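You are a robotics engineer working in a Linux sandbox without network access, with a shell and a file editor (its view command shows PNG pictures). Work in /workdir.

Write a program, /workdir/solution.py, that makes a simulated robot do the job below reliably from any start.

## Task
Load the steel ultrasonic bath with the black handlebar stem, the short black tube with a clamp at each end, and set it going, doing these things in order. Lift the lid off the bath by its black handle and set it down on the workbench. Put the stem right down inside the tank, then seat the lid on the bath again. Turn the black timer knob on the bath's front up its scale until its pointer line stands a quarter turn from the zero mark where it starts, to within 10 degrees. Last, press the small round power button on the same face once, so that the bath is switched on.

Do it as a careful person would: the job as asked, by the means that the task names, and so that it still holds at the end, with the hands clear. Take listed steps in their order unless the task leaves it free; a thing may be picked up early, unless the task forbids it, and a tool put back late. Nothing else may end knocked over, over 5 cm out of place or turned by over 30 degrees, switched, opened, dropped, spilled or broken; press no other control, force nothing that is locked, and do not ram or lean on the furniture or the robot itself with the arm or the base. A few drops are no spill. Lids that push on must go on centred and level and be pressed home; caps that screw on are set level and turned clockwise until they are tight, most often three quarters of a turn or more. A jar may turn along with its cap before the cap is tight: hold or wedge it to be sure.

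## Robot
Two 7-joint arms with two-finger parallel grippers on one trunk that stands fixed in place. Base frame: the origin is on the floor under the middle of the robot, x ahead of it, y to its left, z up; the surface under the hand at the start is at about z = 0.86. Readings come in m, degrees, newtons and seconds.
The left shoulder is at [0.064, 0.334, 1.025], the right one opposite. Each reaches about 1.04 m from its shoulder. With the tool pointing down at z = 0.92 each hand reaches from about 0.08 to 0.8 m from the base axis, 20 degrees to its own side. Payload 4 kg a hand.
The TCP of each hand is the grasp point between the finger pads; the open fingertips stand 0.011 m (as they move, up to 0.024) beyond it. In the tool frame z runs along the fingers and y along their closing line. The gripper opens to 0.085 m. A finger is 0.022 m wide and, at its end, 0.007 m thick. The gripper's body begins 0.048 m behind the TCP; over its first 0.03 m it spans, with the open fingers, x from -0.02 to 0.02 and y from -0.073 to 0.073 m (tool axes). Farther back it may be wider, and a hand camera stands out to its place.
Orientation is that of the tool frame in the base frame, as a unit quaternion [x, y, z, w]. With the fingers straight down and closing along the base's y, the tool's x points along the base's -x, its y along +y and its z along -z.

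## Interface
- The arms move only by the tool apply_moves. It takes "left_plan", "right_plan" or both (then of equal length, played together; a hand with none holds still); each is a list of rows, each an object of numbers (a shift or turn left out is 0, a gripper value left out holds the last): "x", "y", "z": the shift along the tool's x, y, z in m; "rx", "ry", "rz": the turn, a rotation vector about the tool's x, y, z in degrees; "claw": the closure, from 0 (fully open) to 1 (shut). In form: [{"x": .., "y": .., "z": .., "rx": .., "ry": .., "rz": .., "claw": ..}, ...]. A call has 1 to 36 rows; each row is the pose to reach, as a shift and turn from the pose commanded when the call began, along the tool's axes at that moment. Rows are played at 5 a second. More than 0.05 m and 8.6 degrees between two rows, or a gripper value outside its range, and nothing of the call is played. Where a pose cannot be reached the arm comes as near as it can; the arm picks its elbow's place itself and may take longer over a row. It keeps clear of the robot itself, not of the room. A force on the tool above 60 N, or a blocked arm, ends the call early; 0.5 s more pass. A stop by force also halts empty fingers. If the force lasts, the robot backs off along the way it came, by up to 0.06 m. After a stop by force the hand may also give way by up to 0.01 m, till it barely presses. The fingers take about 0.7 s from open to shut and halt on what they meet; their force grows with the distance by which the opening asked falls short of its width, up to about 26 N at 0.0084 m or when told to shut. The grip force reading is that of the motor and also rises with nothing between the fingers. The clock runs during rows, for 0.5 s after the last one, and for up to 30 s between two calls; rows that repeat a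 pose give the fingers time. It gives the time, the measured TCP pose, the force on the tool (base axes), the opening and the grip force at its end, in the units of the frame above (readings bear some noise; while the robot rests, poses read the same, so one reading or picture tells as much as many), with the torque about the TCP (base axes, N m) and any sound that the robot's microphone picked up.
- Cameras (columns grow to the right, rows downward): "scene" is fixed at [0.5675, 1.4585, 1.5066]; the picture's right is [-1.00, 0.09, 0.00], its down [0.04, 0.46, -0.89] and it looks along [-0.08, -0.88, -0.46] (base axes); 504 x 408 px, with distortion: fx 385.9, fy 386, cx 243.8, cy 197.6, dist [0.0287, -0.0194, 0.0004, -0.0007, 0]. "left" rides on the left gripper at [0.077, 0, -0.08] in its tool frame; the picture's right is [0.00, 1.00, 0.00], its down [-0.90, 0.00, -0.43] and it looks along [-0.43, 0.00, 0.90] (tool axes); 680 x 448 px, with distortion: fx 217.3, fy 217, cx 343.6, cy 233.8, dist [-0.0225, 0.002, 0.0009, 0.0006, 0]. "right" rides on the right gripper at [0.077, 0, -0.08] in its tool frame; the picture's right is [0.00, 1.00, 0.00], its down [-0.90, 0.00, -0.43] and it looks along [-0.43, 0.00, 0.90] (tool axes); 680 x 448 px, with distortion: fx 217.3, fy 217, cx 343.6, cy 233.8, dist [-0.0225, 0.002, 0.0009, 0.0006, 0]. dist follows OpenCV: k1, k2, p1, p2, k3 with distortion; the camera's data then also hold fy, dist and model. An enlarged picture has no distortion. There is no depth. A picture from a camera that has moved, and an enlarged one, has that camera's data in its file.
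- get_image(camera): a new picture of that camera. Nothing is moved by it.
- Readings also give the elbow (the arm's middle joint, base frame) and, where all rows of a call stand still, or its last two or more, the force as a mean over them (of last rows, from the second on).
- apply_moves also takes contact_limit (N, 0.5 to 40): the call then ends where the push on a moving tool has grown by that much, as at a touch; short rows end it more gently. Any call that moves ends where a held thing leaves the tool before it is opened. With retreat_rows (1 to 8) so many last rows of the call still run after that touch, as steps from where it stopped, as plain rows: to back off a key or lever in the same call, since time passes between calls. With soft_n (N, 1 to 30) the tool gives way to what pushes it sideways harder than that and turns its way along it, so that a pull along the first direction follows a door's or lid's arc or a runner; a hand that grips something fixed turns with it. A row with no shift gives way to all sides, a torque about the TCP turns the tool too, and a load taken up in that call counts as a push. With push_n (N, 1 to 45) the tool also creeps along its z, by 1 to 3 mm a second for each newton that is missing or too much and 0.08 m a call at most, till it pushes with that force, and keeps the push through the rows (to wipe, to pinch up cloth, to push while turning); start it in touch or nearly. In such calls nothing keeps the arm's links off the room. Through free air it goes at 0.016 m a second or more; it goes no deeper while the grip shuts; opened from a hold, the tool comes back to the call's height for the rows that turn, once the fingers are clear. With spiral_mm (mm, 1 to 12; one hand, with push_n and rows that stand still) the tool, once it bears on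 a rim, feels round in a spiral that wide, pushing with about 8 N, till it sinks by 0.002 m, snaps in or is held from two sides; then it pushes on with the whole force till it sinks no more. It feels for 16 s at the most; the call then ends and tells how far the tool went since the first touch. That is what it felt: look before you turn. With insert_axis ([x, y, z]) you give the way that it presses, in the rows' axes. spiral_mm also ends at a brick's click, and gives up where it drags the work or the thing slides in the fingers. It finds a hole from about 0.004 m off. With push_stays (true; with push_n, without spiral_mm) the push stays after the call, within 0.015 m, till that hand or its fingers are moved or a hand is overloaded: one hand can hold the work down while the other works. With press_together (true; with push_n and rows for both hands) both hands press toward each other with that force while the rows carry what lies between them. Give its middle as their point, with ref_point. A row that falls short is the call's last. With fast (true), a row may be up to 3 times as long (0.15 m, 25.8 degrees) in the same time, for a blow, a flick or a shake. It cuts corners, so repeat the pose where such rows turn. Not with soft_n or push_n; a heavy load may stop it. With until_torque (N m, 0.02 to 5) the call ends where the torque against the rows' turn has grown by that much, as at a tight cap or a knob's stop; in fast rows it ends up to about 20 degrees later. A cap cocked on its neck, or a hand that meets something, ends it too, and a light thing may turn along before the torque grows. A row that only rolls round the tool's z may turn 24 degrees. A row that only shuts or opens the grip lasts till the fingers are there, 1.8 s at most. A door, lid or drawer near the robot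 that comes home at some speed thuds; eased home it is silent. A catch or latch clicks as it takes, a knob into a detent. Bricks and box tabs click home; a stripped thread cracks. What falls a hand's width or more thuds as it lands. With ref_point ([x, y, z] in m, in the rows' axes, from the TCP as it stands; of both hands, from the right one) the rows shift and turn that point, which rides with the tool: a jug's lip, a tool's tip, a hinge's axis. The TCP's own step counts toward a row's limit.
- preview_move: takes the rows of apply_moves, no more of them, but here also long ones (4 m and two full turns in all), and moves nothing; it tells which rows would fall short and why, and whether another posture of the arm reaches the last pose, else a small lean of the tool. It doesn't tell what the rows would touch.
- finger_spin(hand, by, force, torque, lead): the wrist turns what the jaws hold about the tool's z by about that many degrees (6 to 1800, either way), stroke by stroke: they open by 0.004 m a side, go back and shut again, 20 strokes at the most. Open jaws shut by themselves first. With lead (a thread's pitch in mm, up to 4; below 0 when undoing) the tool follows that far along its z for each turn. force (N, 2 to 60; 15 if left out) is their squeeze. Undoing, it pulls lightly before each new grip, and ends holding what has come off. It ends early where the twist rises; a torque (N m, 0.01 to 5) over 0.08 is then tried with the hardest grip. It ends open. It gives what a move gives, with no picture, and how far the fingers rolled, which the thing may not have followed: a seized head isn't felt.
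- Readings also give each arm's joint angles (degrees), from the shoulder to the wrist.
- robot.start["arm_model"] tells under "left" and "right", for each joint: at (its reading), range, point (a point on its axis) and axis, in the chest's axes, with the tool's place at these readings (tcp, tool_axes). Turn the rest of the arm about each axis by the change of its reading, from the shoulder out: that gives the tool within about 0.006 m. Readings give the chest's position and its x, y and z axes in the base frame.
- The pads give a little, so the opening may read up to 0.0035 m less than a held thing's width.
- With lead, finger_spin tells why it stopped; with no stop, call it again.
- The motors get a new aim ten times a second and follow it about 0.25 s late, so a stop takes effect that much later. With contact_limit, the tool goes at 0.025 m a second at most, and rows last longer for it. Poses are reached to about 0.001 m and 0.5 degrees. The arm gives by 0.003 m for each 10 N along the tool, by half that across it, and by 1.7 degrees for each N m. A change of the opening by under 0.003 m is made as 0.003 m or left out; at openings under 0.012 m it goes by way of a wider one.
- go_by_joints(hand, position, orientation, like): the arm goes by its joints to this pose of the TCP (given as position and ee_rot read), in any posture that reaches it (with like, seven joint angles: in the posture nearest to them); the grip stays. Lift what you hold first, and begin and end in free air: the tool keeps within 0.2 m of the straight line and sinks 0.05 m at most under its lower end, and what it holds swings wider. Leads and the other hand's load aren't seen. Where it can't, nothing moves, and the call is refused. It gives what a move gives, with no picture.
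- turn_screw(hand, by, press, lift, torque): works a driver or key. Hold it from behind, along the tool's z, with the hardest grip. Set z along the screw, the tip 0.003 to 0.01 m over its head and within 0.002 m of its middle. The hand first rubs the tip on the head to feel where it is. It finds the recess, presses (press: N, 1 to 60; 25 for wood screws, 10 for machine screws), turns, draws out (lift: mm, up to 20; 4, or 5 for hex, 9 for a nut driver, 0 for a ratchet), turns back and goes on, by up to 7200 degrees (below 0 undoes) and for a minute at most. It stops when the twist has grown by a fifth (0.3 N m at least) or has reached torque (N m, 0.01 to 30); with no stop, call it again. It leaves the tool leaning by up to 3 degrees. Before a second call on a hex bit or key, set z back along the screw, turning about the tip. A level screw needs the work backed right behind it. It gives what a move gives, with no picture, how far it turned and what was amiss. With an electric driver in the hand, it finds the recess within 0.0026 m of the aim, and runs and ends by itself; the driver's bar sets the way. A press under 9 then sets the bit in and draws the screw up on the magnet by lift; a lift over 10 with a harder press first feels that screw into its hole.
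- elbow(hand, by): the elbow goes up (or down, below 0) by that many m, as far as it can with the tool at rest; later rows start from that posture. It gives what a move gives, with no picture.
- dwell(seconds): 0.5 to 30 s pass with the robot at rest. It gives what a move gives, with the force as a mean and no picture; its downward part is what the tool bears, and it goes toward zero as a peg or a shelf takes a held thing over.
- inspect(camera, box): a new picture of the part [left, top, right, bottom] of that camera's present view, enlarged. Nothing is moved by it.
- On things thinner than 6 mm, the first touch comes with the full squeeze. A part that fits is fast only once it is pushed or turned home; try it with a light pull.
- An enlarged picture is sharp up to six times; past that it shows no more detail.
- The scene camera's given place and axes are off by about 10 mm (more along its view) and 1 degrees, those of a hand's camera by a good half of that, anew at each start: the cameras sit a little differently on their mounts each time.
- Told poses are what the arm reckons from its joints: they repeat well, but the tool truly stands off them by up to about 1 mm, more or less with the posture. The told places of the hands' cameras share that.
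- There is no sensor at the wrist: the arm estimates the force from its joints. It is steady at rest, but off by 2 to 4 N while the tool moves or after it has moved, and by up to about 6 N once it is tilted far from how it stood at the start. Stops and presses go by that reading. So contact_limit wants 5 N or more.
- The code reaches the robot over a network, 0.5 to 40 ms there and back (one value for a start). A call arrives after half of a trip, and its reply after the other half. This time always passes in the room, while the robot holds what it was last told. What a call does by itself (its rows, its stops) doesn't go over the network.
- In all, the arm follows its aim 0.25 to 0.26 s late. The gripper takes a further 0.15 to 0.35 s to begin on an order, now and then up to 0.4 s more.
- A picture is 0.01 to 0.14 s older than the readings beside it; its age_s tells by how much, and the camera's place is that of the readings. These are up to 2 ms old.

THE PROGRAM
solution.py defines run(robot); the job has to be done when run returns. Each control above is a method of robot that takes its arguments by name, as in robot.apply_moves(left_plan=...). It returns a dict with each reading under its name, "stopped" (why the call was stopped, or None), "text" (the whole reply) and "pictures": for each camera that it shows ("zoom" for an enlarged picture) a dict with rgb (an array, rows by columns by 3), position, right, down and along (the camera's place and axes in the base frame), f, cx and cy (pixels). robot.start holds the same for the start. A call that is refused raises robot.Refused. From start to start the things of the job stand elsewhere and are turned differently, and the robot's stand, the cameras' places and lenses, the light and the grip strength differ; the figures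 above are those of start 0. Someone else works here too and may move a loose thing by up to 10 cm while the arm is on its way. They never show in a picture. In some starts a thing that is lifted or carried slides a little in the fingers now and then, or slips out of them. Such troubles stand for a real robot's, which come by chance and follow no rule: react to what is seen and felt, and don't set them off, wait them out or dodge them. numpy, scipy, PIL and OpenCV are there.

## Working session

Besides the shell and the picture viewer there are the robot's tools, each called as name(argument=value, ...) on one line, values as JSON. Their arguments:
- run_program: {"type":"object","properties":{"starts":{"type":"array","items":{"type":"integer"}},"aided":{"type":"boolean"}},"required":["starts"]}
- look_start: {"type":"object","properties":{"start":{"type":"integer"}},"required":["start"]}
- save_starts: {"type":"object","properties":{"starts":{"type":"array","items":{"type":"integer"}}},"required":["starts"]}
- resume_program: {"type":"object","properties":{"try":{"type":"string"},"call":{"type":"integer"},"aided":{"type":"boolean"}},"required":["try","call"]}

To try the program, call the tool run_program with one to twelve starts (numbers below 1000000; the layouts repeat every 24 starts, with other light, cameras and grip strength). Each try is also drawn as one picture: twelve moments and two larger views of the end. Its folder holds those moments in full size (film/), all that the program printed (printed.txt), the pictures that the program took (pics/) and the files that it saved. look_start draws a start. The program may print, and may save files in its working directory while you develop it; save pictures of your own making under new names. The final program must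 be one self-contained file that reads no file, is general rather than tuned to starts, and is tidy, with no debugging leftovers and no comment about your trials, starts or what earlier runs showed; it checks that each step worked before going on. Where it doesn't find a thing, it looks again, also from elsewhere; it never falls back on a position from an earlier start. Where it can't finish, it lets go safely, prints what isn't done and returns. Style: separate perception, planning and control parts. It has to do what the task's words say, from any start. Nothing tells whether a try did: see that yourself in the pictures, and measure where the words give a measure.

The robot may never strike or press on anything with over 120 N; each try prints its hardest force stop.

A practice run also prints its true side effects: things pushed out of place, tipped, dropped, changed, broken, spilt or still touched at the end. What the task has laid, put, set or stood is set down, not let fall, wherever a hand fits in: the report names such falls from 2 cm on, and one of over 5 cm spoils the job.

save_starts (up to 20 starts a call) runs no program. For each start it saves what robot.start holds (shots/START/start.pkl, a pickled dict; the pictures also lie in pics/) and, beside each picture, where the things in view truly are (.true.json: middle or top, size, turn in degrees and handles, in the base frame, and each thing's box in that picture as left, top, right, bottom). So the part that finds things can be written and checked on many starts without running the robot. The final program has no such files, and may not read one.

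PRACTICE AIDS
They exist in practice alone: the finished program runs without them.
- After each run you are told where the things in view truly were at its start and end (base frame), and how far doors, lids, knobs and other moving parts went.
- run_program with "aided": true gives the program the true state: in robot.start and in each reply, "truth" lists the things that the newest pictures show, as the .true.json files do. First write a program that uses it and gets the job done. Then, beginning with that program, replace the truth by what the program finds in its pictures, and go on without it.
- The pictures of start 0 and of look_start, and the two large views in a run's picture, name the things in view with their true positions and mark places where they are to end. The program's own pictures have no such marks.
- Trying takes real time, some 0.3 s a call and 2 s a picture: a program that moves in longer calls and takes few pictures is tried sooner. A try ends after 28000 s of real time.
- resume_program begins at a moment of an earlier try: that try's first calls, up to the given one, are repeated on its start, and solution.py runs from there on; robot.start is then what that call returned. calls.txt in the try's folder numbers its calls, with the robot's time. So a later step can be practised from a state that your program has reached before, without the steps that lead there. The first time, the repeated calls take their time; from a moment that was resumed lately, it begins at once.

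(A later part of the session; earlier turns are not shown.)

run_program(starts=[57,58,59,60,61,64,65,66,68,69,70,72])

```text
start 57: the program ran to its end; ended at 442 s after 197 calls; force stops 0; side effects: none; picture: runs/037_start57/film.png
truly, at the start (base frame, m): bath lid middle [0.838, -0.402, 1.056], turned -83.0 degrees; plywood workbench top [0.65, 0.35, 0.86], turned -90.0 degrees; handlebar stem middle [0.394, -0.205, 0.881], turned -155.0 degrees; ultrasonic bath middle [0.838, -0.402, 0.95], turned -83.0 degrees; ultrasonic bath timer knob middle [0.746, -0.447, 0.892], turned to 0.0 degrees (shut 0.0, open 270.0); ultrasonic bath power button middle [0.76, -0.507, 0.886], slid to -0.0 (shut 0.0, open 0.002); thickness gauge plunger middle [0.4, -0.32, 1.01], slid to -0.0 (shut 0.0, open 0.03); thickness gauge power button middle [0.38, -0.342, 0.955], slid to -0.0 (shut 0.0, open 0.003); feeler arm middle [0.551, -0.58, 1.025], turned to 105.0 degrees (shut -3.0, open 105.0); run-out handwheel middle [0.367, -0.584, 0.895], turned to 60.0 degrees (shut 0.0, open 360.0); nail brush middle [0.3, 0.25, 0.877], turned 0.0 degrees
truly, at the end (base frame, m): bath lid middle [0.837, -0.402, 1.056], turned -82.0 degrees; plywood workbench top [0.65, 0.35, 0.86], turned -90.0 degrees; ultrasonic bath middle [0.838, -0.402, 0.95], turned -83.0 degrees; ultrasonic bath timer knob middle [0.746, -0.447, 0.892], turned to 90.0 degrees (shut 0.0, open 270.0); ultrasonic bath power button middle [0.76, -0.507, 0.886], slid to -0.0 (shut 0.0, open 0.002); feeler arm middle [0.551, -0.58, 1.025], turned to 105.0 degrees (shut -3.0, open 105.0); thickness gauge plunger middle [0.4, -0.32, 1.01], slid to -0.0 (shut 0.0, open 0.03);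 thickness gauge power button middle [0.38, -0.342, 0.955], slid to -0.0 (shut 0.0, open 0.003); glazed brake pad middle [0.4, 0.42, 0.862], turned -90.0 degrees; shock pump handle middle [1.0, -0.18, 1.102], slid to 0.0 (shut 0.0, open 0.09); run-out zero button middle [0.52, -0.688, 0.96], slid to -0.0 (shut 0.0, open 0.003); worn out brake pad middle [0.4, 0.35, 0.862], turned -90.0 degrees; sponge middle [0.5, 0.65, 0.876]; wire brush middle [1.053, -0.519, 1.334], turned 0.0 degrees; nail brush middle [0.3, 0.25, 0.877], turned 0.0 degrees; greasy sprocket middle [0.68, -0.67, 0.861], turned -90.0 degrees
truly, parts that move: ultrasonic bath timer knob turns from 0 (shut) to 270 (open) degrees: 0 at the start, 0 to 90 on the way, 90 at the end; ultrasonic bath power button slides from 0 (shut) to 2 (open) mm: -0 at the start, -0 to -0 on the way, -0 at the end; thickness gauge plunger slides from 0 (shut) to 30 (open) mm: -0 at the start, -0 to -0 on the way, -0 at the end; thickness gauge power button slides from 0 (shut) to 3 (open) mm: -0 at the start, -0 to -0 on the way, -0 at the end; feeler arm turns from -3 (shut) to 105 (open) degrees: 105 at the start, 105 to 105 on the way, 105 at the end; run-out handwheel turns from 0 (shut) to 360 (open) degrees: 60 at the start, 60 to 60 on the way, 60 at the end; run-out zero button slides from 0 (shut) to 3 (open) mm: -0 at the start, -0 to -0 on the way, -0 at the end; spray bottle trigger turns from 0 (shut) to 20 (open) degrees: -0 at the start, -0 to -0 on the way, -0 at the end
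Trouble: the arm has no way to carry the stem.
The job is done.

start 58: the program ran to its end; ended at 403 s after 206 calls; force stops 0; side effects: none; picture: runs/037_start58/film.png
truly, at the start (base frame, m): bath lid middle [0.782, -0.35, 1.056], turned -90.0 degrees; plywood workbench top [0.7, 0.35, 0.86], turned -90.0 degrees; handlebar stem middle [0.409, -0.15, 0.881], turned -65.0 degrees; ultrasonic bath middle [0.782, -0.35, 0.95], turned -90.0 degrees; ultrasonic bath timer knob middle [0.686, -0.384, 0.892], turned to 0.0 degrees (shut 0.0, open 270.0); ultrasonic bath power button middle [0.692, -0.445, 0.886], slid to -0.0 (shut 0.0, open 0.002); thickness gauge plunger middle [0.45, -0.32, 1.01], slid to -0.0 (shut 0.0, open 0.03); thickness gauge power button middle [0.43, -0.342, 0.955], slid to -0.0 (shut 0.0, open 0.003); nail brush middle [0.35, 0.25, 0.877], turned 0.0 degrees; feeler arm middle [0.601, -0.58, 1.025], turned to 105.0 degrees (shut -3.0, open 105.0)
truly, at the end (base frame, m): bath lid middle [0.783, -0.353, 1.056], turned -89.0 degrees; plywood workbench top [0.7, 0.35, 0.86], turned -90.0 degrees; handlebar stem middle [0.793, -0.355, 0.941], turned 99.0 degrees; ultrasonic bath middle [0.782, -0.35, 0.95], turned -90.0 degrees; ultrasonic bath timer knob middle [0.686, -0.384, 0.892], turned to 90.4 degrees (shut 0.0, open 270.0); ultrasonic bath power button middle [0.692, -0.445, 0.886], slid to -0.0 (shut 0.0, open 0.002); feeler arm middle [0.601, -0.58, 1.025], turned to 105.0 degrees (shut -3.0, open 105.0); thickness gauge plunger middle [0.45, -0.32, 1.01], slid to -0.0 (shut 0.0, open 0.03); run-out zero button middle [0.57, -0.688, 0.96], slid to -0.0 (shut 0.0, open 0.003); thickness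 gauge power button middle [0.43, -0.342, 0.955], slid to -0.0 (shut 0.0, open 0.003); run-out handwheel middle [0.418, -0.584, 0.895], turned to 60.0 degrees (shut 0.0, open 360.0); greasy sprocket middle [0.73, -0.67, 0.861], turned -90.0 degrees; glazed brake pad middle [0.45, 0.42, 0.862], turned -90.0 degrees; worn out brake pad middle [0.45, 0.35, 0.862], turned -90.0 degrees; nail brush middle [0.35, 0.25, 0.877], turned 0.0 degrees; sponge middle [0.55, 0.65, 0.876]
truly, parts that move: ultrasonic bath timer knob turns from 0 (shut) to 270 (open) degrees: 0 at the start, 0 to 91 on the way, 90.4 at the end; ultrasonic bath power button slides from 0 (shut) to 2 (open) mm: -0 at the start, -0 to -0 on the way, -0 at the end; thickness gauge plunger slides from 0 (shut) to 30 (open) mm: -0 at the start, -0 to -0 on the way, -0 at the end; thickness gauge power button slides from 0 (shut) to 3 (open) mm: -0 at the start, -0 to -0 on the way, -0 at the end; feeler arm turns from -3 (shut) to 105 (open) degrees: 105 at the start, 105 to 105 on the way, 105 at the end; run-out handwheel turns from 0 (shut) to 360 (open) degrees: 60 at the start, 60 to 60 on the way, 60 at the end; run-out zero button slides from 0 (shut) to 3 (open) mm: -0 at the start, -0 to -0 on the way, -0 at the end; shock pump handle slides from 0 (shut) to 90 (open) mm: 0 at the start, 0 to 0 on the way, 0 at the end
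Trouble: the lid is no longer where it was.
The job is done.

start 59: the program ran to its end; ended at 718 s after 346 calls; force stops 0; side effects: none; picture: runs/037_start59/film.png
truly, at the start (base frame, m): bath lid middle [0.733, -0.238, 1.056], turned -136.0 degrees; plywood workbench top [0.65, 0.45, 0.86], turned -90.0 degrees; handlebar stem middle [0.388, -0.048, 0.881], turned -3.0 degrees; ultrasonic bath middle [0.733, -0.238, 0.95], turned -136.0 degrees; ultrasonic bath timer knob middle [0.642, -0.192, 0.892], turned to 0.0 degrees (shut 0.0, open 270.0); ultrasonic bath power button middle [0.603, -0.239, 0.886], slid to -0.0 (shut 0.0, open 0.002); run-out zero button middle [0.52, -0.588, 0.96], slid to -0.0 (shut 0.0, open 0.003); feeler arm middle [0.551, -0.48, 1.025], turned to 105.0 degrees (shut -3.0, open 105.0); run-out handwheel middle [0.367, -0.484, 0.895], turned to 60.0 degrees (shut 0.0, open 360.0); thickness gauge plunger middle [0.4, -0.22, 1.01], slid to -0.0 (shut 0.0, open 0.03); nail brush middle [0.3, 0.35, 0.877], turned 0.0 degrees
truly, at the end (base frame, m): bath lid middle [0.661, 0.031, 0.876], turned -165.0 degrees; plywood workbench top [0.65, 0.45, 0.86], turned -90.0 degrees; handlebar stem middle [0.736, -0.243, 0.941], turned -135.0 degrees; ultrasonic bath middle [0.733, -0.238, 0.95], turned -136.0 degrees; ultrasonic bath timer knob middle [0.642, -0.192, 0.892], turned to 0.0 degrees (shut 0.0, open 270.0); ultrasonic bath power button middle [0.603, -0.239, 0.886], slid to -0.0 (shut 0.0, open 0.002); thickness gauge plunger middle [0.4, -0.22, 1.01], slid to -0.0 (shut 0.0, open 0.03); glazed brake pad middle [0.4, 0.52, 0.862], turned -90.0 degrees; worn out brake pad middle [0.4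, 0.45, 0.862], turned -90.0 degrees; nail brush middle [0.3, 0.35, 0.877], turned 0.0 degrees; brake rotor middle [0.566, 0.275, 0.861], turned -90.0 degrees; spray bottle trigger middle [0.98, 0.109, 1.085], turned to -0.0 degrees (shut 0.0, open 20.0)
truly, parts that move: ultrasonic bath timer knob turns from 0 (shut) to 270 (open) degrees: 0 at the start, 0 to 0 on the way, 0 at the end; ultrasonic bath power button slides from 0 (shut) to 2 (open) mm: -0 at the start, -0 to -0 on the way, -0 at the end; run-out zero button slides from 0 (shut) to 3 (open) mm: -0 at the start, -0 to -0 on the way, -0 at the end; feeler arm turns from -3 (shut) to 105 (open) degrees: 105 at the start, 105 to 105 on the way, 105 at the end; run-out handwheel turns from 0 (shut) to 360 (open) degrees: 60 at the start, 60 to 60 on the way, 60 at the end; thickness gauge plunger slides from 0 (shut) to 30 (open) mm: -0 at the start, -0 to -0 on the way, -0 at the end; thickness gauge power button slides from 0 (shut) to 3 (open) mm: -0 at the start, -0 to -0 on the way, -0 at the end; shock pump handle slides from 0 (shut) to 90 (open) mm: 0 at the start, 0 to 0 on the way, 0 at the end
Trouble: the arm has no way to carry the lid.
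Trouble: the arm has no way to carry the lid.
Trouble: the arm has no way to carry the lid.
Trouble: the arm has no way to carry the lid.
Trouble: the arm has no way to carry the lid.
Trouble: the arm has no way to carry the lid.
Trouble: the arm has no way to carry the lid.
Trouble: the arm has no way to carry the lid.
Trouble: the arm has no way to carry the lid.
Trouble: the arm has no way to carry the lid.
Not done: seating the lid, setting the timer, switching the bath on.

start 60: the program ran to its end; ended at 349 s after 175 calls; force stops 0; side effects: handlebar stem was let fall 3 cm into its place; picture: runs/037_start60/film.png
truly, at the start (base frame, m): bath lid middle [0.758, -0.233, 1.056], turned -92.0 degrees; plywood workbench top [0.65, 0.45, 0.86], turned -90.0 degrees; handlebar stem middle [0.356, -0.089, 0.881], turned -28.0 degrees; ultrasonic bath middle [0.758, -0.233, 0.95], turned -92.0 degrees; ultrasonic bath timer knob middle [0.66, -0.263, 0.892], turned to 0.0 degrees (shut 0.0, open 270.0); ultrasonic bath power button middle [0.664, -0.324, 0.886], slid to -0.0 (shut 0.0, open 0.002); thickness gauge plunger middle [0.4, -0.22, 1.01], slid to -0.0 (shut 0.0, open 0.03); thickness gauge power button middle [0.38, -0.242, 0.955], slid to -0.0 (shut 0.0, open 0.003); feeler arm middle [0.551, -0.48, 1.025], turned to 105.0 degrees (shut -3.0, open 105.0); run-out handwheel middle [0.368, -0.484, 0.895], turned to 60.0 degrees (shut 0.0, open 360.0); run-out zero button middle [0.52, -0.588, 0.96], slid to -0.0 (shut 0.0, open 0.003)
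truly, at the end (base frame, m): bath lid middle [0.759, -0.234, 1.056], turned -91.0 degrees; plywood workbench top [0.65, 0.45, 0.86], turned -90.0 degrees; handlebar stem middle [0.756, -0.231, 0.941], turned -106.0 degrees; ultrasonic bath middle [0.758, -0.233, 0.95], turned -92.0 degrees; ultrasonic bath timer knob middle [0.66, -0.263, 0.892], turned to 90.2 degrees (shut 0.0, open 270.0); ultrasonic bath power button middle [0.664, -0.324, 0.886], slid to -0.0 (shut 0.0, open 0.002); feeler arm middle [0.551, -0.48, 1.025], turned to 105.0 degrees (shut -3.0, open 105.0); thickness gauge plunger middle [0.4, -0.22, 1.01], slid to -0.0 (shut 0.0, open 0.03); thickness gauge power button middle [0.38, -0.242, 0.955], slid to -0.0 (shut 0.0, open 0.003); run-out zero button middle [0.52, -0.588, 0.96], slid to -0.0 (shut 0.0, open 0.003); glazed brake pad middle [0.4, 0.52, 0.862], turned -90.0 degrees; worn out brake pad middle [0.4, 0.45, 0.862], turned -90.0 degrees; nail brush middle [0.3, 0.35, 0.877], turned 0.0 degrees; run-out handwheel middle [0.368, -0.484, 0.895], turned to 60.0 degrees (shut 0.0, open 360.0); greasy sprocket middle [0.68, -0.57, 0.861], turned -90.0 degrees
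truly, parts that move: ultrasonic bath timer knob turns from 0 (shut) to 270 (open) degrees: 0 at the start, 0 to 90.2 on the way, 90.2 at the end; ultrasonic bath power button slides from 0 (shut) to 2 (open) mm: -0 at the start, -0 to -0 on the way, -0 at the end; thickness gauge plunger slides from 0 (shut) to 30 (open) mm: -0 at the start, -0 to -0 on the way, -0 at the end; thickness gauge power button slides from 0 (shut) to 3 (open) mm: -0 at the start, -0 to -0 on the way, -0 at the end; feeler arm turns from -3 (shut) to 105 (open) degrees: 105 at the start, 105 to 105 on the way, 105 at the end; run-out handwheel turns from 0 (shut) to 360 (open) degrees: 60 at the start, 60 to 60 on the way, 60 at the end; run-out zero button slides from 0 (shut) to 3 (open) mm: -0 at the start, -0 to -0 on the way, -0 at the end; spray bottle trigger turns from 0 (shut) to 20 (open) degrees: -0 at the start, -0 to -0 on the way, -0 at the end
The job is done.

start 61: the program ran to its end; ended at 349 s after 181 calls; force stops 0; side effects: none; picture: runs/037_start61/film.png
truly, at the start (base frame, m): bath lid middle [0.845, -0.334, 1.056], turned -105.0 degrees; plywood workbench top [0.7, 0.35, 0.86], turned -90.0 degrees; handlebar stem middle [0.425, -0.13, 0.881], turned 29.0 degrees; ultrasonic bath middle [0.845, -0.334, 0.95], turned -105.0 degrees; ultrasonic bath timer knob middle [0.743, -0.342, 0.892], turned to 0.0 degrees (shut 0.0, open 270.0); ultrasonic bath power button middle [0.733, -0.402, 0.886], slid to -0.0 (shut 0.0, open 0.002); thickness gauge plunger middle [0.45, -0.32, 1.01], slid to -0.0 (shut 0.0, open 0.03); thickness gauge power button middle [0.43, -0.342, 0.955], slid to -0.0 (shut 0.0, open 0.003); feeler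 arm middle [0.601, -0.58, 1.025], turned to 105.0 degrees (shut -3.0, open 105.0); run-out handwheel middle [0.417, -0.584, 0.895], turned to 60.0 degrees (shut 0.0, open 360.0); nail brush middle [0.35, 0.25, 0.877], turned 0.0 degrees
truly, at the end (base frame, m): bath lid middle [0.846, -0.336, 1.056], turned -104.0 degrees; plywood workbench top [0.7, 0.35, 0.86], turned -90.0 degrees; handlebar stem middle [0.866, -0.309, 0.941], turned -127.0 degrees; ultrasonic bath middle [0.844, -0.334, 0.95], turned -105.0 degrees; ultrasonic bath timer knob middle [0.743, -0.342, 0.892], turned to 90.6 degrees (shut 0.0, open 270.0); ultrasonic bath power button middle [0.733, -0.402, 0.886], slid to -0.0 (shut 0.0, open 0.002); thickness gauge plunger middle [0.45, -0.32, 1.01], slid to -0.0 (shut 0.0, open 0.03); thickness gauge power button middle [0.43, -0.342, 0.955], slid to -0.0 (shut 0.0, open 0.003); feeler arm middle [0.601, -0.58, 1.025], turned to 105.0 degrees (shut -3.0, open 105.0); shock pump handle middle [1.05, -0.18, 1.102], slid to 0.0 (shut 0.0, open 0.09); glazed brake pad middle [0.45, 0.42, 0.862], turned -90.0 degrees; worn out brake pad middle [0.45, 0.35, 0.862], turned -90.0 degrees; nail brush middle [0.35, 0.25, 0.877], turned 0.0 degrees; spray bottle trigger middle [1.03, 0.009, 1.085], turned to -0.0 degrees (shut 0.0, open 20.0); sponge middle [0.55, 0.65, 0.876]
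truly, parts that move: ultrasonic bath timer knob turns from 0 (shut) to 270 (open) degrees: 0 at the start, 0 to 90.7 on the way, 90.6 at the end; ultrasonic bath power button slides from 0 (shut) to 2 (open) mm: -0 at the start, -0 to -0 on the way, -0 at the end; thickness gauge plunger slides from 0 (shut) to 30 (open) mm: -0 at the start, -0 to -0 on the way, -0 at the end; thickness gauge power button slides from 0 (shut) to 3 (open) mm: -0 at the start, -0 to -0 on the way, -0 at the end; feeler arm turns from -3 (shut) to 105 (open) degrees: 105 at the start, 105 to 105 on the way, 105 at the end; run-out handwheel turns from 0 (shut) to 360 (open) degrees: 60 at the start, 60 to 60 on the way, 60 at the end; run-out zero button slides from 0 (shut) to 3 (open) mm: -0 at the start, -0 to -0 on the way, -0 at the end; rotors drawer slides from 0 (shut) to 360 (open) mm: 0 at the start, 0 to 0 on the way, 0 at the end
The job is done.

start 64: the program ran to its end; ended at 418 s after 211 calls; force stops 0; side effects: none; picture: runs/037_start64/film.png
truly, at the start (base frame, m): bath lid middle [0.77, -0.33, 1.056], turned -122.0 degrees; plywood workbench top [0.65, 0.4, 0.86], turned -90.0 degrees; handlebar stem middle [0.4, -0.142, 0.881], turned 46.0 degrees; ultrasonic bath middle [0.77, -0.33, 0.95], turned -122.0 degrees; ultrasonic bath timer knob middle [0.67, -0.308, 0.892], turned to 0.0 degrees (shut 0.0, open 270.0); ultrasonic bath power button middle [0.644, -0.363, 0.886], slid to -0.0 (shut 0.0, open 0.002); thickness gauge plunger middle [0.4, -0.27, 1.01], slid to -0.0 (shut 0.0, open 0.03); thickness gauge power button middle [0.38, -0.292, 0.955], slid to -0.0 (shut 0.0, open 0.003); nail brush middle [0.3, 0.3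, 0.877], turned 0.0 degrees; feeler arm middle [0.551, -0.53, 1.025], turned to 105.0 degrees (shut -3.0, open 105.0); brake rotor middle [0.566, 0.225, 0.861], turned -90.0 degrees
truly, at the end (base frame, m): bath lid middle [0.77, -0.333, 1.056], turned -121.0 degrees; plywood workbench top [0.65, 0.4, 0.86], turned -90.0 degrees; handlebar stem middle [0.756, -0.342, 0.941], turned 75.0 degrees; ultrasonic bath middle [0.77, -0.331, 0.95], turned -122.0 degrees; ultrasonic bath timer knob middle [0.67, -0.308, 0.892], turned to 90.4 degrees (shut 0.0, open 270.0); ultrasonic bath power button middle [0.644, -0.363, 0.886], slid to -0.0 (shut 0.0, open 0.002); thickness gauge plunger middle [0.4, -0.27, 1.01], slid to -0.0 (shut 0.0, open 0.03); feeler arm middle [0.551, -0.53, 1.025], turned to 105.0 degrees (shut -3.0, open 105.0); thickness gauge power button middle [0.38, -0.292, 0.955], slid to -0.0 (shut 0.0, open 0.003); glazed brake pad middle [0.4, 0.47, 0.862], turned -90.0 degrees; worn out brake pad middle [0.4, 0.4, 0.862], turned -90.0 degrees; nail brush middle [0.3, 0.3, 0.877], turned 0.0 degrees; run-out zero button middle [0.52, -0.638, 0.96], slid to -0.0 (shut 0.0, open 0.003); shock pump handle middle [1.0, -0.13, 1.102], slid to 0.0 (shut 0.0, open 0.09); sponge middle [0.5, 0.7, 0.876]
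truly, parts that move: ultrasonic bath timer knob turns from 0 (shut) to 270 (open) degrees: 0 at the start, 0 to 91.3 on the way, 90.4 at the end; ultrasonic bath power button slides from 0 (shut) to 2 (open) mm: -0 at the start, -0 to -0 on the way, -0 at the end; thickness gauge plunger slides from 0 (shut) to 30 (open) mm: -0 at the start, -0 to -0 on the way, -0 at the end; thickness gauge power button slides from 0 (shut) to 3 (open) mm: -0 at the start, -0 to -0 on the way, -0 at the end; feeler arm turns from -3 (shut) to 105 (open) degrees: 105 at the start, 105 to 105 on the way, 105 at the end; run-out handwheel turns from 0 (shut) to 360 (open) degrees: 60 at the start, 60 to 60 on the way, 60 at the end; run-out zero button slides from 0 (shut) to 3 (open) mm: -0 at the start, -0 to -0 on the way, -0 at the end; spray bottle trigger turns from 0 (shut) to 20 (open) degrees: -0 at the start, -0 to -0 on the way, -0 at the end
Trouble: the held thing has slipped out.
Trouble: the held thing has slipped out.
The job is done.

start 65: the program ran to its end; ended at 422 s after 223 calls; force stops 0; side effects: none; picture: runs/037_start65/film.png
truly, at the start (base frame, m): bath lid middle [0.747, -0.285, 1.056], turned -88.0 degrees; plywood workbench top [0.7, 0.45, 0.86], turned -90.0 degrees; handlebar stem middle [0.394, -0.084, 0.881], turned -113.0 degrees; ultrasonic bath middle [0.747, -0.285, 0.95], turned -88.0 degrees; ultrasonic bath timer knob middle [0.652, -0.322, 0.892], turned to 0.0 degrees (shut 0.0, open 270.0); ultrasonic bath power button middle [0.66, -0.382, 0.886], slid to -0.0 (shut 0.0, open 0.002); thickness gauge plunger middle [0.45, -0.22, 1.01], slid to -0.0 (shut 0.0, open 0.03); thickness gauge power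 button middle [0.43, -0.242, 0.955], slid to -0.0 (shut 0.0, open 0.003); run-out handwheel middle [0.417, -0.484, 0.895], turned to 60.0 degrees (shut 0.0, open 360.0); feeler arm middle [0.601, -0.48, 1.025], turned to 105.0 degrees (shut -3.0, open 105.0)
truly, at the end (base frame, m): bath lid middle [0.746, -0.283, 1.056], turned -87.0 degrees; plywood workbench top [0.7, 0.45, 0.86], turned -90.0 degrees; handlebar stem middle [0.754, -0.279, 0.941], turned -125.0 degrees; ultrasonic bath middle [0.747, -0.285, 0.95], turned -88.0 degrees; ultrasonic bath timer knob middle [0.652, -0.322, 0.892], turned to 90.3 degrees (shut 0.0, open 270.0); ultrasonic bath power button middle [0.66, -0.382, 0.886], slid to -0.0 (shut 0.0, open 0.002); feeler arm middle [0.601, -0.48, 1.025], turned to 105.0 degrees (shut -3.0, open 105.0); thickness gauge plunger middle [0.45, -0.22, 1.01], slid to -0.0 (shut 0.0, open 0.03); run-out zero button middle [0.57, -0.588, 0.96], slid to -0.0 (shut 0.0, open 0.003); thickness gauge power button middle [0.43, -0.242, 0.955], slid to -0.0 (shut 0.0, open 0.003); run-out handwheel middle [0.417, -0.484, 0.895], turned to 60.0 degrees (shut 0.0, open 360.0); nail brush middle [0.35, 0.35, 0.877], turned 0.0 degrees; glazed brake pad middle [0.45, 0.52, 0.862], turned -90.0 degrees; worn out brake pad middle [0.45, 0.45, 0.862], turned -90.0 degrees; greasy sprocket middle [0.73, -0.57, 0.861], turned -90.0 degrees
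truly, parts that move: ultrasonic bath timer knob turns from 0 (shut) to 270 (open) degrees: 0 at the start, 0 to 91.7 on the way, 90.3 at the end; ultrasonic bath power button slides from 0 (shut) to 2 (open) mm: -0 at the start, -0 to -0 on the way, -0 at the end; thickness gauge plunger slides from 0 (shut) to 30 (open) mm: -0 at the start, -0 to -0 on the way, -0 at the end; thickness gauge power button slides from 0 (shut) to 3 (open) mm: -0 at the start, -0 to -0 on the way, -0 at the end; run-out handwheel turns from 0 (shut) to 360 (open) degrees: 60 at the start, 60 to 60 on the way, 60 at the end; feeler arm turns from -3 (shut) to 105 (open) degrees: 105 at the start, 105 to 105 on the way, 105 at the end; run-out zero button slides from 0 (shut) to 3 (open) mm: -0 at the start, -0 to -0 on the way, -0 at the end; shock pump handle slides from 0 (shut) to 90 (open) mm: 0 at the start, 0 to 0 on the way, 0 at the end
The job is done.

start 66: the program ran to its end; ended at 361 s after 166 calls; force stops 0; side effects: none; picture: runs/037_start66/film.png
truly, at the start (base frame, m): bath lid middle [0.771, -0.241, 1.056], turned -89.0 degrees; plywood workbench top [0.65, 0.35, 0.86], turned -90.0 degrees; handlebar stem middle [0.355, -0.118, 0.881], turned -79.0 degrees; ultrasonic bath middle [0.771, -0.241, 0.95], turned -89.0 degrees; ultrasonic bath timer knob middle [0.675, -0.276, 0.892], turned to 0.0 degrees (shut 0.0, open 270.0); ultrasonic bath power button middle [0.682, -0.337, 0.886], slid to -0.0 (shut 0.0, open 0.002); thickness gauge plunger middle [0.4, -0.32, 1.01], slid to -0.0 (shut 0.0, open 0.03); thickness gauge power button middle [0.38, -0.342, 0.955], slid to -0.0 (shut 0.0, open 0.003); nail brush middle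 [0.3, 0.25, 0.877], turned 0.0 degrees; brake rotor middle [0.566, 0.175, 0.861], turned -90.0 degrees
truly, at the end (base frame, m): bath lid middle [0.772, -0.24, 1.056], turned -88.0 degrees; plywood workbench top [0.65, 0.35, 0.86], turned -90.0 degrees; handlebar stem middle [0.783, -0.225, 0.941], turned -101.0 degrees; ultrasonic bath middle [0.771, -0.241, 0.95], turned -89.0 degrees; ultrasonic bath timer knob middle [0.675, -0.276, 0.892], turned to 89.8 degrees (shut 0.0, open 270.0); ultrasonic bath power button middle [0.682, -0.337, 0.886], slid to -0.0 (shut 0.0, open 0.002); thickness gauge plunger middle [0.4, -0.32, 1.01], slid to -0.0 (shut 0.0, open 0.03); thickness gauge power button middle [0.38, -0.342, 0.955], slid to -0.0 (shut 0.0, open 0.003); glazed brake pad middle [0.4, 0.42, 0.862], turned -90.0 degrees; shock pump handle middle [1.0, -0.18, 1.102], slid to 0.0 (shut 0.0, open 0.09); feeler arm middle [0.551, -0.58, 1.025], turned to 105.0 degrees (shut -3.0, open 105.0); worn out brake pad middle [0.4, 0.35, 0.862], turned -90.0 degrees; sponge middle [0.5, 0.65, 0.876]; nail brush middle [0.3, 0.25, 0.877], turned 0.0 degrees; spray bottle trigger middle [0.98, 0.009, 1.085], turned to -0.0 degrees (shut 0.0, open 20.0)
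truly, parts that move: ultrasonic bath timer knob turns from 0 (shut) to 270 (open) degrees: 0 at the start, 0 to 91.1 on the way, 89.8 at the end; ultrasonic bath power button slides from 0 (shut) to 2 (open) mm: -0 at the start, -0 to -0 on the way, -0 at the end; thickness gauge plunger slides from 0 (shut) to 30 (open) mm: -0 at the start, -0 to -0 on the way, -0 at the end; thickness gauge power button slides from 0 (shut) to 3 (open) mm: -0 at the start, -0 to -0 on the way, -0 at the end; feeler arm turns from -3 (shut) to 105 (open) degrees: 105 at the start, 105 to 105 on the way, 105 at the end; run-out handwheel turns from 0 (shut) to 360 (open) degrees: 60 at the start, 60 to 60 on the way, 60 at the end; run-out zero button slides from 0 (shut) to 3 (open) mm: -0 at the start, -0 to -0 on the way, -0 at the end; rotors drawer slides from 0 (shut) to 360 (open) mm: 0 at the start, 0 to 0 on the way, 0 at the end
Trouble: the held thing has slipped out.
The job is done.

start 68: the program ran to its end; ended at 354 s after 175 calls; force stops 0; side effects: none; picture: runs/037_start68/film.png
truly, at the start (base frame, m): bath lid middle [0.795, -0.237, 1.056], turned -84.0 degrees; plywood workbench top [0.65, 0.4, 0.86], turned -90.0 degrees; handlebar stem middle [0.322, -0.127, 0.881], turned -23.0 degrees; ultrasonic bath middle [0.795, -0.237, 0.95], turned -84.0 degrees; ultrasonic bath timer knob middle [0.703, -0.281, 0.892], turned to 0.0 degrees (shut 0.0, open 270.0); ultrasonic bath power button middle [0.716, -0.341, 0.886], slid to -0.0 (shut 0.0, open 0.002); thickness gauge plunger middle [0.4, -0.27, 1.01], slid to -0.0 (shut 0.0, open 0.03); thickness gauge power button middle [0.38, -0.292, 0.955], slid to -0.0 (shut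 0.0, open 0.003); nail brush middle [0.3, 0.3, 0.877], turned 0.0 degrees; brake rotor middle [0.566, 0.225, 0.861], turned -90.0 degrees; feeler arm middle [0.551, -0.53, 1.025], turned to 105.0 degrees (shut -3.0, open 105.0)
truly, at the end (base frame, m): bath lid middle [0.794, -0.235, 1.056], turned -83.0 degrees; plywood workbench top [0.65, 0.4, 0.86], turned -90.0 degrees; handlebar stem middle [0.796, -0.226, 0.941], turned -118.0 degrees; ultrasonic bath middle [0.795, -0.237, 0.95], turned -84.0 degrees; ultrasonic bath timer knob middle [0.703, -0.281, 0.892], turned to 90.4 degrees (shut 0.0, open 270.0); ultrasonic bath power button middle [0.716, -0.341, 0.886], slid to -0.0 (shut 0.0, open 0.002); thickness gauge plunger middle [0.4, -0.27, 1.01], slid to -0.0 (shut 0.0, open 0.03); thickness gauge power button middle [0.38, -0.292, 0.955], slid to -0.0 (shut 0.0, open 0.003); feeler arm middle [0.551, -0.53, 1.025], turned to 105.0 degrees (shut -3.0, open 105.0); glazed brake pad middle [0.4, 0.47, 0.862], turned -90.0 degrees; worn out brake pad middle [0.4, 0.4, 0.862], turned -90.0 degrees; shock pump handle middle [1.0, -0.13, 1.102], slid to 0.0 (shut 0.0, open 0.09); nail brush middle [0.3, 0.3, 0.877], turned 0.0 degrees; sponge middle [0.5, 0.7, 0.876]
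truly, parts that move: ultrasonic bath timer knob turns from 0 (shut) to 270 (open) degrees: 0 at the start, 0 to 90.5 on the way, 90.4 at the end; ultrasonic bath power button slides from 0 (shut) to 2 (open) mm: -0 at the start, -0 to -0 on the way, -0 at the end; thickness gauge plunger slides from 0 (shut) to 30 (open) mm: -0 at the start, -0 to -0 on the way, -0 at the end; thickness gauge power button slides from 0 (shut) to 3 (open) mm: -0 at the start, -0 to -0 on the way, -0 at the end; feeler arm turns from -3 (shut) to 105 (open) degrees: 105 at the start, 105 to 105 on the way, 105 at the end; run-out handwheel turns from 0 (shut) to 360 (open) degrees: 60 at the start, 60 to 60 on the way, 60 at the end; run-out zero button slides from 0 (shut) to 3 (open) mm: -0 at the start, -0 to -0 on the way, -0 at the end; rotors drawer slides from 0 (shut) to 360 (open) mm: 0 at the start, 0 to 0 on the way, 0 at the end
The job is done.

start 69: the program ran to its end; ended at 533 s after 284 calls; force stops 0; side effects: none; picture: runs/037_start69/film.png
truly, at the start (base frame, m): bath lid middle [0.806, -0.166, 1.056], turned -129.0 degrees; plywood workbench top [0.7, 0.4, 0.86], turned -90.0 degrees; handlebar stem middle [0.387, -0.069, 0.881], turned -33.0 degrees; ultrasonic bath middle [0.806, -0.166, 0.95], turned -129.0 degrees; ultrasonic bath timer knob middle [0.71, -0.131, 0.892], turned to 0.0 degrees (shut 0.0, open 270.0); thickness gauge plunger middle [0.45, -0.27, 1.01], slid to -0.0 (shut 0.0, open 0.03); thickness gauge power button middle [0.43, -0.292, 0.955], slid to -0.0 (shut 0.0, open 0.003); nail brush middle [0.35, 0.3, 0.877], turned 0.0 degrees
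truly, at the end (base frame, m): bath lid middle [0.807, -0.165, 1.056], turned -128.0 degrees; plywood workbench top [0.7, 0.4, 0.86], turned -90.0 degrees; handlebar stem middle [0.796, -0.19, 0.941], turned 84.0 degrees; ultrasonic bath middle [0.806, -0.166, 0.95], turned -129.0 degrees; ultrasonic bath timer knob middle [0.71, -0.131, 0.892], turned to 89.8 degrees (shut 0.0, open 270.0); ultrasonic bath power button middle [0.676, -0.182, 0.886], slid to -0.0 (shut 0.0, open 0.002); thickness gauge plunger middle [0.45, -0.27, 1.01], slid to -0.0 (shut 0.0, open 0.03); shock pump handle middle [1.05, -0.13, 1.102], slid to 0.0 (shut 0.0, open 0.09); glazed brake pad middle [0.45, 0.47, 0.862], turned -90.0 degrees; thickness gauge power button middle [0.43, -0.292, 0.955], slid to -0.0 (shut 0.0, open 0.003); spray bottle trigger middle [1.03, 0.059, 1.085], turned to -0.0 degrees (shut 0.0, open 20.0); worn out brake pad middle [0.45, 0.4, 0.862], turned -90.0 degrees; nail brush middle [0.35, 0.3, 0.877], turned 0.0 degrees; spray bottle middle [1.03, 0.022, 0.995], turned -90.0 degrees
truly, parts that move: ultrasonic bath timer knob turns from 0 (shut) to 270 (open) degrees: 0 at the start, 0 to 89.8 on the way, 89.8 at the end; thickness gauge plunger slides from 0 (shut) to 30 (open) mm: -0 at the start, -0 to -0 on the way, -0 at the end; thickness gauge power button slides from 0 (shut) to 3 (open) mm: -0 at the start, -0 to -0 on the way, -0 at the end; feeler arm turns from -3 (shut) to 105 (open) degrees: 105 at the start, 105 to 105 on the way, 105 at the end; run-out handwheel turns from 0 (shut) to 360 (open) degrees: 60 at the start, 60 to 60 on the way, 60 at the end; ultrasonic bath power button slides from 0 (shut) to 2 (open) mm: -0 at the start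, -0 to -0 on the way, -0 at the end; rotors drawer slides from 0 (shut) to 360 (open) mm: 0 at the start, 0 to 0 on the way, 0 at the end; run-out zero button slides from 0 (shut) to 3 (open) mm: -0 at the start, -0 to -0 on the way, -0 at the end
Trouble: the stem is no longer where it was.
Trouble: the stem has slid in the fingers.
Trouble: the held thing has slipped out.
The job is done.

start 70: the program ran to its end; ended at 363 s after 187 calls; force stops 0; side effects: none; picture: runs/037_start70/film.png
truly, at the start (base frame, m): bath lid middle [0.826, -0.293, 1.056], turned -94.0 degrees; plywood workbench top [0.65, 0.35, 0.86], turned -90.0 degrees; handlebar stem middle [0.402, -0.189, 0.881], turned 37.0 degrees; ultrasonic bath middle [0.826, -0.293, 0.95], turned -94.0 degrees; ultrasonic bath timer knob middle [0.727, -0.319, 0.892], turned to 0.0 degrees (shut 0.0, open 270.0); ultrasonic bath power button middle [0.729, -0.38, 0.886], slid to -0.0 (shut 0.0, open 0.002); thickness gauge plunger middle [0.4, -0.32, 1.01], slid to -0.0 (shut 0.0, open 0.03); thickness gauge power button middle [0.38, -0.342, 0.955], slid to -0.0 (shut 0.0, open 0.003); nail brush middle [0.3, 0.25, 0.877], turned 0.0 degrees; brake rotor middle [0.566, 0.175, 0.861], turned -90.0 degrees
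truly, at the end (base frame, m): bath lid middle [0.826, -0.293, 1.056], turned -94.0 degrees; plywood workbench top [0.65, 0.35, 0.86], turned -90.0 degrees; handlebar stem middle [0.835, -0.284, 0.941], turned 67.0 degrees; ultrasonic bath middle [0.826, -0.293, 0.95], turned -94.0 degrees; ultrasonic bath timer knob middle [0.727, -0.319, 0.892], turned to 90.2 degrees (shut 0.0, open 270.0); ultrasonic bath power button middle [0.729, -0.38, 0.886], slid to -0.0 (shut 0.0, open 0.002); thickness gauge plunger middle [0.4, -0.32, 1.01], slid to -0.0 (shut 0.0, open 0.03); shock pump handle middle [1.0, -0.18, 1.102], slid to 0.0 (shut 0.0, open 0.09); thickness gauge power button middle [0.38, -0.342, 0.955], slid to -0.0 (shut 0.0, open 0.003); glazed brake pad middle [0.4, 0.42, 0.862], turned -90.0 degrees; feeler arm middle [0.551, -0.58, 1.025], turned to 105.0 degrees (shut -3.0, open 105.0); worn out brake pad middle [0.4, 0.35, 0.862], turned -90.0 degrees; spray bottle trigger middle [0.98, 0.009, 1.085], turned to -0.0 degrees (shut 0.0, open 20.0); sponge middle [0.5, 0.65, 0.876]; nail brush middle [0.3, 0.25, 0.877], turned 0.0 degrees; spray bottle middle [0.98, -0.028, 0.995], turned -90.0 degrees
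truly, parts that move: ultrasonic bath timer knob turns from 0 (shut) to 270 (open) degrees: 0 at the start, 0 to 90.2 on the way, 90.2 at the end; ultrasonic bath power button slides from 0 (shut) to 2 (open) mm: -0 at the start, -0 to -0 on the way, -0 at the end; thickness gauge plunger slides from 0 (shut) to 30 (open) mm: -0 at the start, -0 to -0 on the way, -0 at the end; thickness gauge power button slides from 0 (shut) to 3 (open) mm: -0 at the start, -0 to -0 on the way, -0 at the end; feeler arm turns from -3 (shut) to 105 (open) degrees: 105 at the start, 105 to 105 on the way, 105 at the end; run-out zero button slides from 0 (shut) to 3 (open) mm: -0 at the start, -0 to -0 on the way, -0 at the end; run-out handwheel turns from 0 (shut) to 360 (open) degrees: 60 at the start, 60 to 60 on the way, 60 at the end; spray bottle trigger turns from 0 (shut) to 20 (open) degrees: -0 at the start, -0 to -0 on the way, -0 at the end
The job is done.

start 72: the program ran to its end; ended at 333 s after 170 calls; force stops 0; side effects: none; picture: runs/037_start72/film.png
truly, at the start (base frame, m): bath lid middle [0.752, -0.279, 1.056], turned -123.0 degrees; plywood workbench top [0.65, 0.4, 0.86], turned -90.0 degrees; handlebar stem middle [0.304, -0.13, 0.881], turned -25.0 degrees; ultrasonic bath middle [0.752, -0.279, 0.95], turned -123.0 degrees; ultrasonic bath timer knob middle [0.653, -0.254, 0.892], turned to 0.0 degrees (shut 0.0, open 270.0); ultrasonic bath power button middle [0.625, -0.308, 0.886], slid to -0.0 (shut 0.0, open 0.002); thickness gauge plunger middle [0.4, -0.27, 1.01], slid to -0.0 (shut 0.0, open 0.03); thickness gauge power button middle [0.38, -0.292, 0.955], slid to -0.0 (shut 0.0, open 0.003); nail brush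 middle [0.3, 0.3, 0.877], turned 0.0 degrees; brake rotor middle [0.566, 0.225, 0.861], turned -90.0 degrees; feeler arm middle [0.551, -0.53, 1.025], turned to 105.0 degrees (shut -3.0, open 105.0)
truly, at the end (base frame, m): bath lid middle [0.753, -0.279, 1.056], turned -123.0 degrees; plywood workbench top [0.65, 0.4, 0.86], turned -90.0 degrees; handlebar stem middle [0.755, -0.267, 0.941], turned -114.0 degrees; ultrasonic bath middle [0.752, -0.279, 0.95], turned -123.0 degrees; ultrasonic bath timer knob middle [0.653, -0.254, 0.892], turned to 89.8 degrees (shut 0.0, open 270.0); ultrasonic bath power button middle [0.625, -0.308, 0.886], slid to -0.0 (shut 0.0, open 0.002); thickness gauge plunger middle [0.4, -0.27, 1.01], slid to -0.0 (shut 0.0, open 0.03); thickness gauge power button middle [0.38, -0.292, 0.955], slid to -0.0 (shut 0.0, open 0.003); glazed brake pad middle [0.4, 0.47, 0.862], turned -90.0 degrees; worn out brake pad middle [0.4, 0.4, 0.862], turned -90.0 degrees; nail brush middle [0.3, 0.3, 0.877], turned 0.0 degrees; feeler arm middle [0.551, -0.53, 1.025], turned to 105.0 degrees (shut -3.0, open 105.0); sponge middle [0.5, 0.7, 0.876]
truly, parts that move: ultrasonic bath timer knob turns from 0 (shut) to 270 (open) degrees: 0 at the start, 0 to 92.5 on the way, 89.8 at the end; ultrasonic bath power button slides from 0 (shut) to 2 (open) mm: -0 at the start, -0 to -0 on the way, -0 at the end; thickness gauge plunger slides from 0 (shut) to 30 (open) mm: -0 at the start, -0 to -0 on the way, -0 at the end; thickness gauge power button slides from 0 (shut) to 3 (open) mm: -0 at the start, -0 to -0 on the way, -0 at the end; feeler arm turns from -3 (shut) to 105 (open) degrees: 105 at the start, 105 to 105 on the way, 105 at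 the end; run-out handwheel turns from 0 (shut) to 360 (open) degrees: 60 at the start, 60 to 60 on the way, 60 at the end; run-out zero button slides from 0 (shut) to 3 (open) mm: -0 at the start, -0 to -0 on the way, -0 at the end; spray bottle trigger turns from 0 (shut) to 20 (open) degrees: -0 at the start, -0 to -0 on the way, -0 at the end
The job is done.
```

View /workdir/runs/037_start59/film.png

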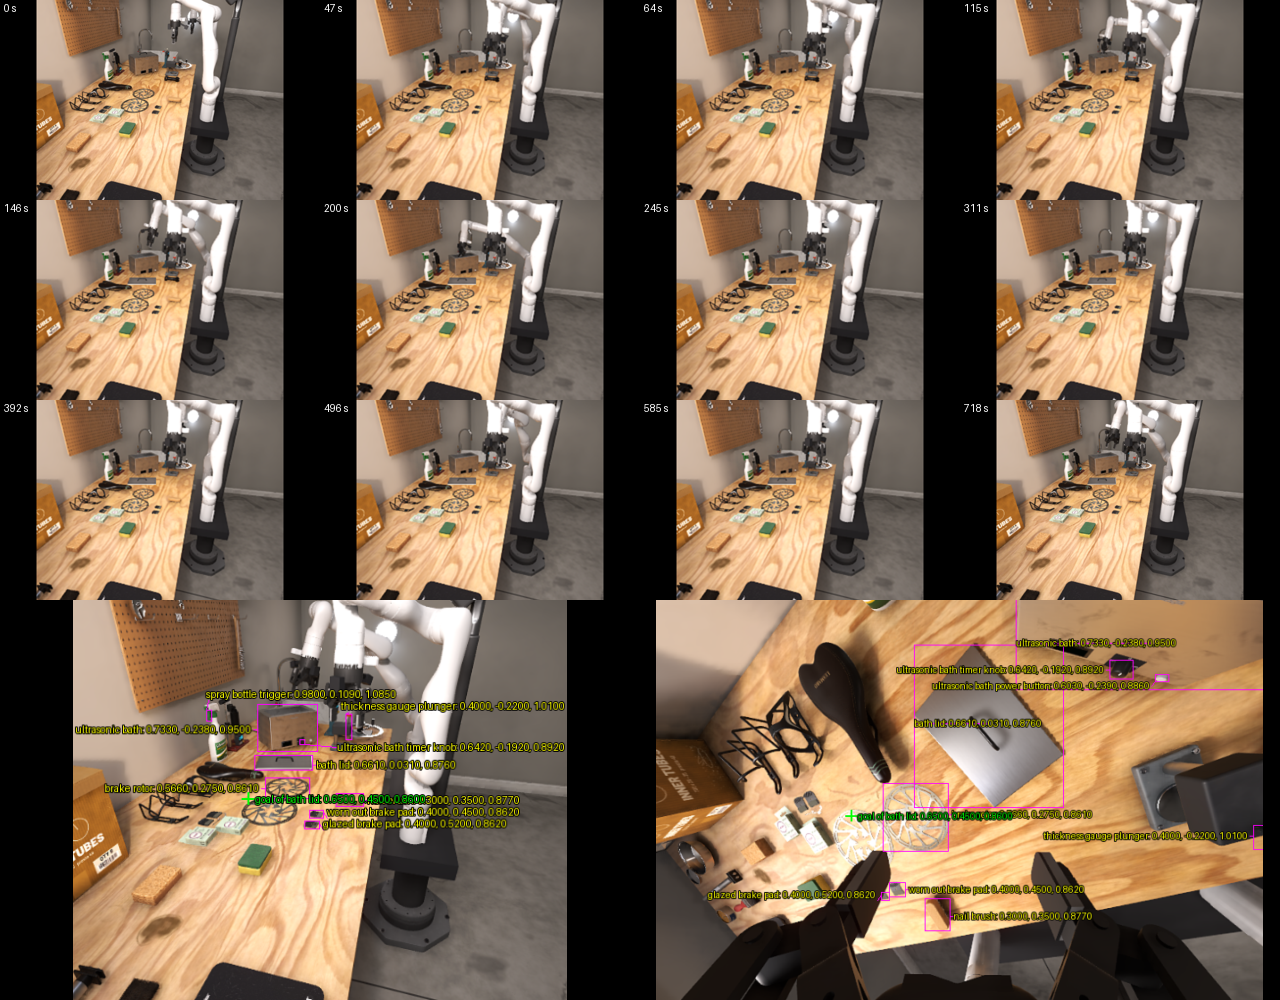

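```bash
cd /workdir && sed -n 20,150p runs/037_start59/calls.txt | cut -c1-110 | awk '{printf "%s | ", $0; if (NR%3==0) print ""}' | cut -c1-260; ls runs/037_start59/pics | head -5;  ls runs/037_start59/pics | wc -l; cat dev/tail_resume.py
```

```text
20 61.9 s go_by_joints | 21 62.0 s get_image | 22 64.5 s go_by_joints | 
23 64.5 s get_image | 24 93.8 s go_by_joints | 25 93.8 s preview_move | 
26 94.7 s apply_moves | 27 94.8 s get_image | 28 98.4 s apply_moves | 
29 100.0 s apply_moves | 30 108.5 s go_by_joints | 31 108.5 s preview_move | 
32 109.6 s apply_moves | 33 109.7 s get_image | 34 111.2 s dwell | 
35 111.2 s get_image | 36 112.3 s apply_moves | 37 113.8 s apply_moves | 
38 114.9 s apply_moves | 39 117.0 s apply_moves | 40 122.3 s apply_moves | 
41 124.6 s apply_moves | 42 125.3 s apply_moves | 43 126.1 s apply_moves | 
44 129.9 s apply_moves | 45 130.8 s apply_moves | 46 131.7 s apply_moves | 
47 133.3 s apply_moves | 48 134.4 s dwell | 49 136.1 s apply_moves | 
50 138.4 s apply_moves | 51 139.9 s apply_moves | 52 141.8 s go_by_joints | 
53 141.9 s preview_move | 54 143.0 s apply_moves | 55 143.0 s get_image | 
56 146.3 s apply_moves | 57 150.0 s go_by_joints | 58 150.0 s preview_move | 
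59 151.1 s apply_moves | 60 151.2 s get_image | 61 165.1 s apply_moves | 
62 171.6 s go_by_joints | 63 171.6 s preview_move | 64 172.9 s apply_moves | 
65 175.0 s apply_moves | 66 175.0 s get_image | 67 176.5 s dwell | 
68 176.5 s get_image | 69 177.6 s apply_moves | 70 178.3 s apply_moves | 
71 179.1 s apply_moves | 72 181.2 s apply_moves | 73 182.5 s apply_moves | 
74 184.2 s apply_moves | 75 184.3 s get_image | 76 190.2 s apply_moves | 
77 191.7 s apply_moves | 78 191.7 s get_image | 79 199.5 s apply_moves | 
80 202.4 s apply_moves | 81 204.5 s apply_moves | 82 205.9 s apply_moves | 
83 207.0 s dwell | 84 212.3 s apply_moves | 85 213.2 s apply_moves | 
86 214.5 s apply_moves | 87 219.3 s go_by_joints | 88 219.4 s preview_move | 
89 220.3 s apply_moves | 90 220.3 s get_image | 91 225.5 s apply_moves | 
92 227.6 s go_by_joints | 93 227.7 s preview_move | 94 228.8 s apply_moves | 
95 228.8 s get_image | 96 230.8 s apply_moves | 97 232.6 s apply_moves | 
98 233.9 s apply_moves | 99 245.1 s go_by_joints | 100 245.1 s get_image | 
101 248.4 s go_by_joints | 102 248.4 s get_image | 103 250.6 s go_by_joints | 
104 250.6 s get_image | 105 252.9 s go_by_joints | 106 252.9 s get_image | 
107 255.8 s go_by_joints | 108 255.9 s get_image | 109 259.0 s go_by_joints | 
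110 259.0 s get_image | 111 261.8 s go_by_joints | 112 261.8 s get_image | 
113 265.4 s go_by_joints | 114 265.4 s get_image | 115 267.8 s go_by_joints | 
116 267.8 s get_image | 117 275.7 s go_by_joints | 118 275.7 s preview_move | 
119 277.0 s apply_moves | 120 277.0 s get_image | 121 279.3 s apply_moves | 
122 281.1 s apply_moves | 123 282.6 s apply_moves | 124 293.8 s go_by_joints | 
125 293.8 s get_image | 126 297.2 s go_by_joints | 127 297.2 s get_image | 
128 299.5 s go_by_joints | 129 299.5 s get_image | 130 301.9 s go_by_joints | 
131 301.9 s get_image | 132 304.6 s go_by_joints | 133 304.6 s get_image | 
134 307.8 s go_by_joints | 135 307.8 s get_image | 136 310.6 s go_by_joints | 
137 310.6 s get_image | 138 314.2 s go_by_joints | 139 314.2 s get_image | 
140 316.8 s go_by_joints | 141 316.8 s get_image | 142 325.3 s go_by_joints | 
143 325.3 s preview_move | 144 326.4 s apply_moves | 145 326.4 s get_image | 
146 328.8 s apply_moves | 147 330.3 s apply_moves | 148 332.0 s apply_moves | 
149 343.3 s go_by_joints | 150 343.3 s get_image | 
000_left.json
000_left.png
000_right.json
000_right.png
000_scene.json
252


# ---- development only
import pickle as _pk, glob as _glob
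def rebuild(robot, name):
    np.set_printoptions(precision=4, suppress=True, linewidth=200)
    d = _pk.load(open(_glob.glob(f'/workdir/runs/{name}*/log.pkl')[0], 'rb'))
    now = dict(robot.start); robot.start = {**d['start'], **now}
    side = d['log'][-1]['side']; arm = Arm(robot, side); arm.mount.error = d['log'][-1]['error']
    S = [e for e in d['log'] if e['step'] == 'survey' and e['side'] == side][-8:]
    for e in S:
        if e['picture']['rgb'].ndim < 3: e['picture']['rgb'] = cv2.imdecode(e['picture']['rgb'], 1)
    views = [View(e['picture'], arm.mount, e['tool'], e['opening']) for e in S]
    room = Room(d['bench'], (0.12, d['bath'][1, 3] - 0.45), (1.0, d['bath'][1, 3] + 0.7))
    for v in views: room.add(v)
    world = World(room, d['bath'], []); world.lid = d['lid']
    stem = search_stem(views, Surface(d['bath'], 0.0), room.low, room.high)
    if stem.score > 0.55: world.note_stem(stem)
    return Job(Scout(Hand(arm, world), Lens(views[-1], S[-1]['tool']))), d
def true(robot, side, name):
    t = robot.get_image(camera=side)['truth']; t = t['things'] if isinstance(t, dict) else t
    return next((x for x in t if x['name'] == name), None)
```

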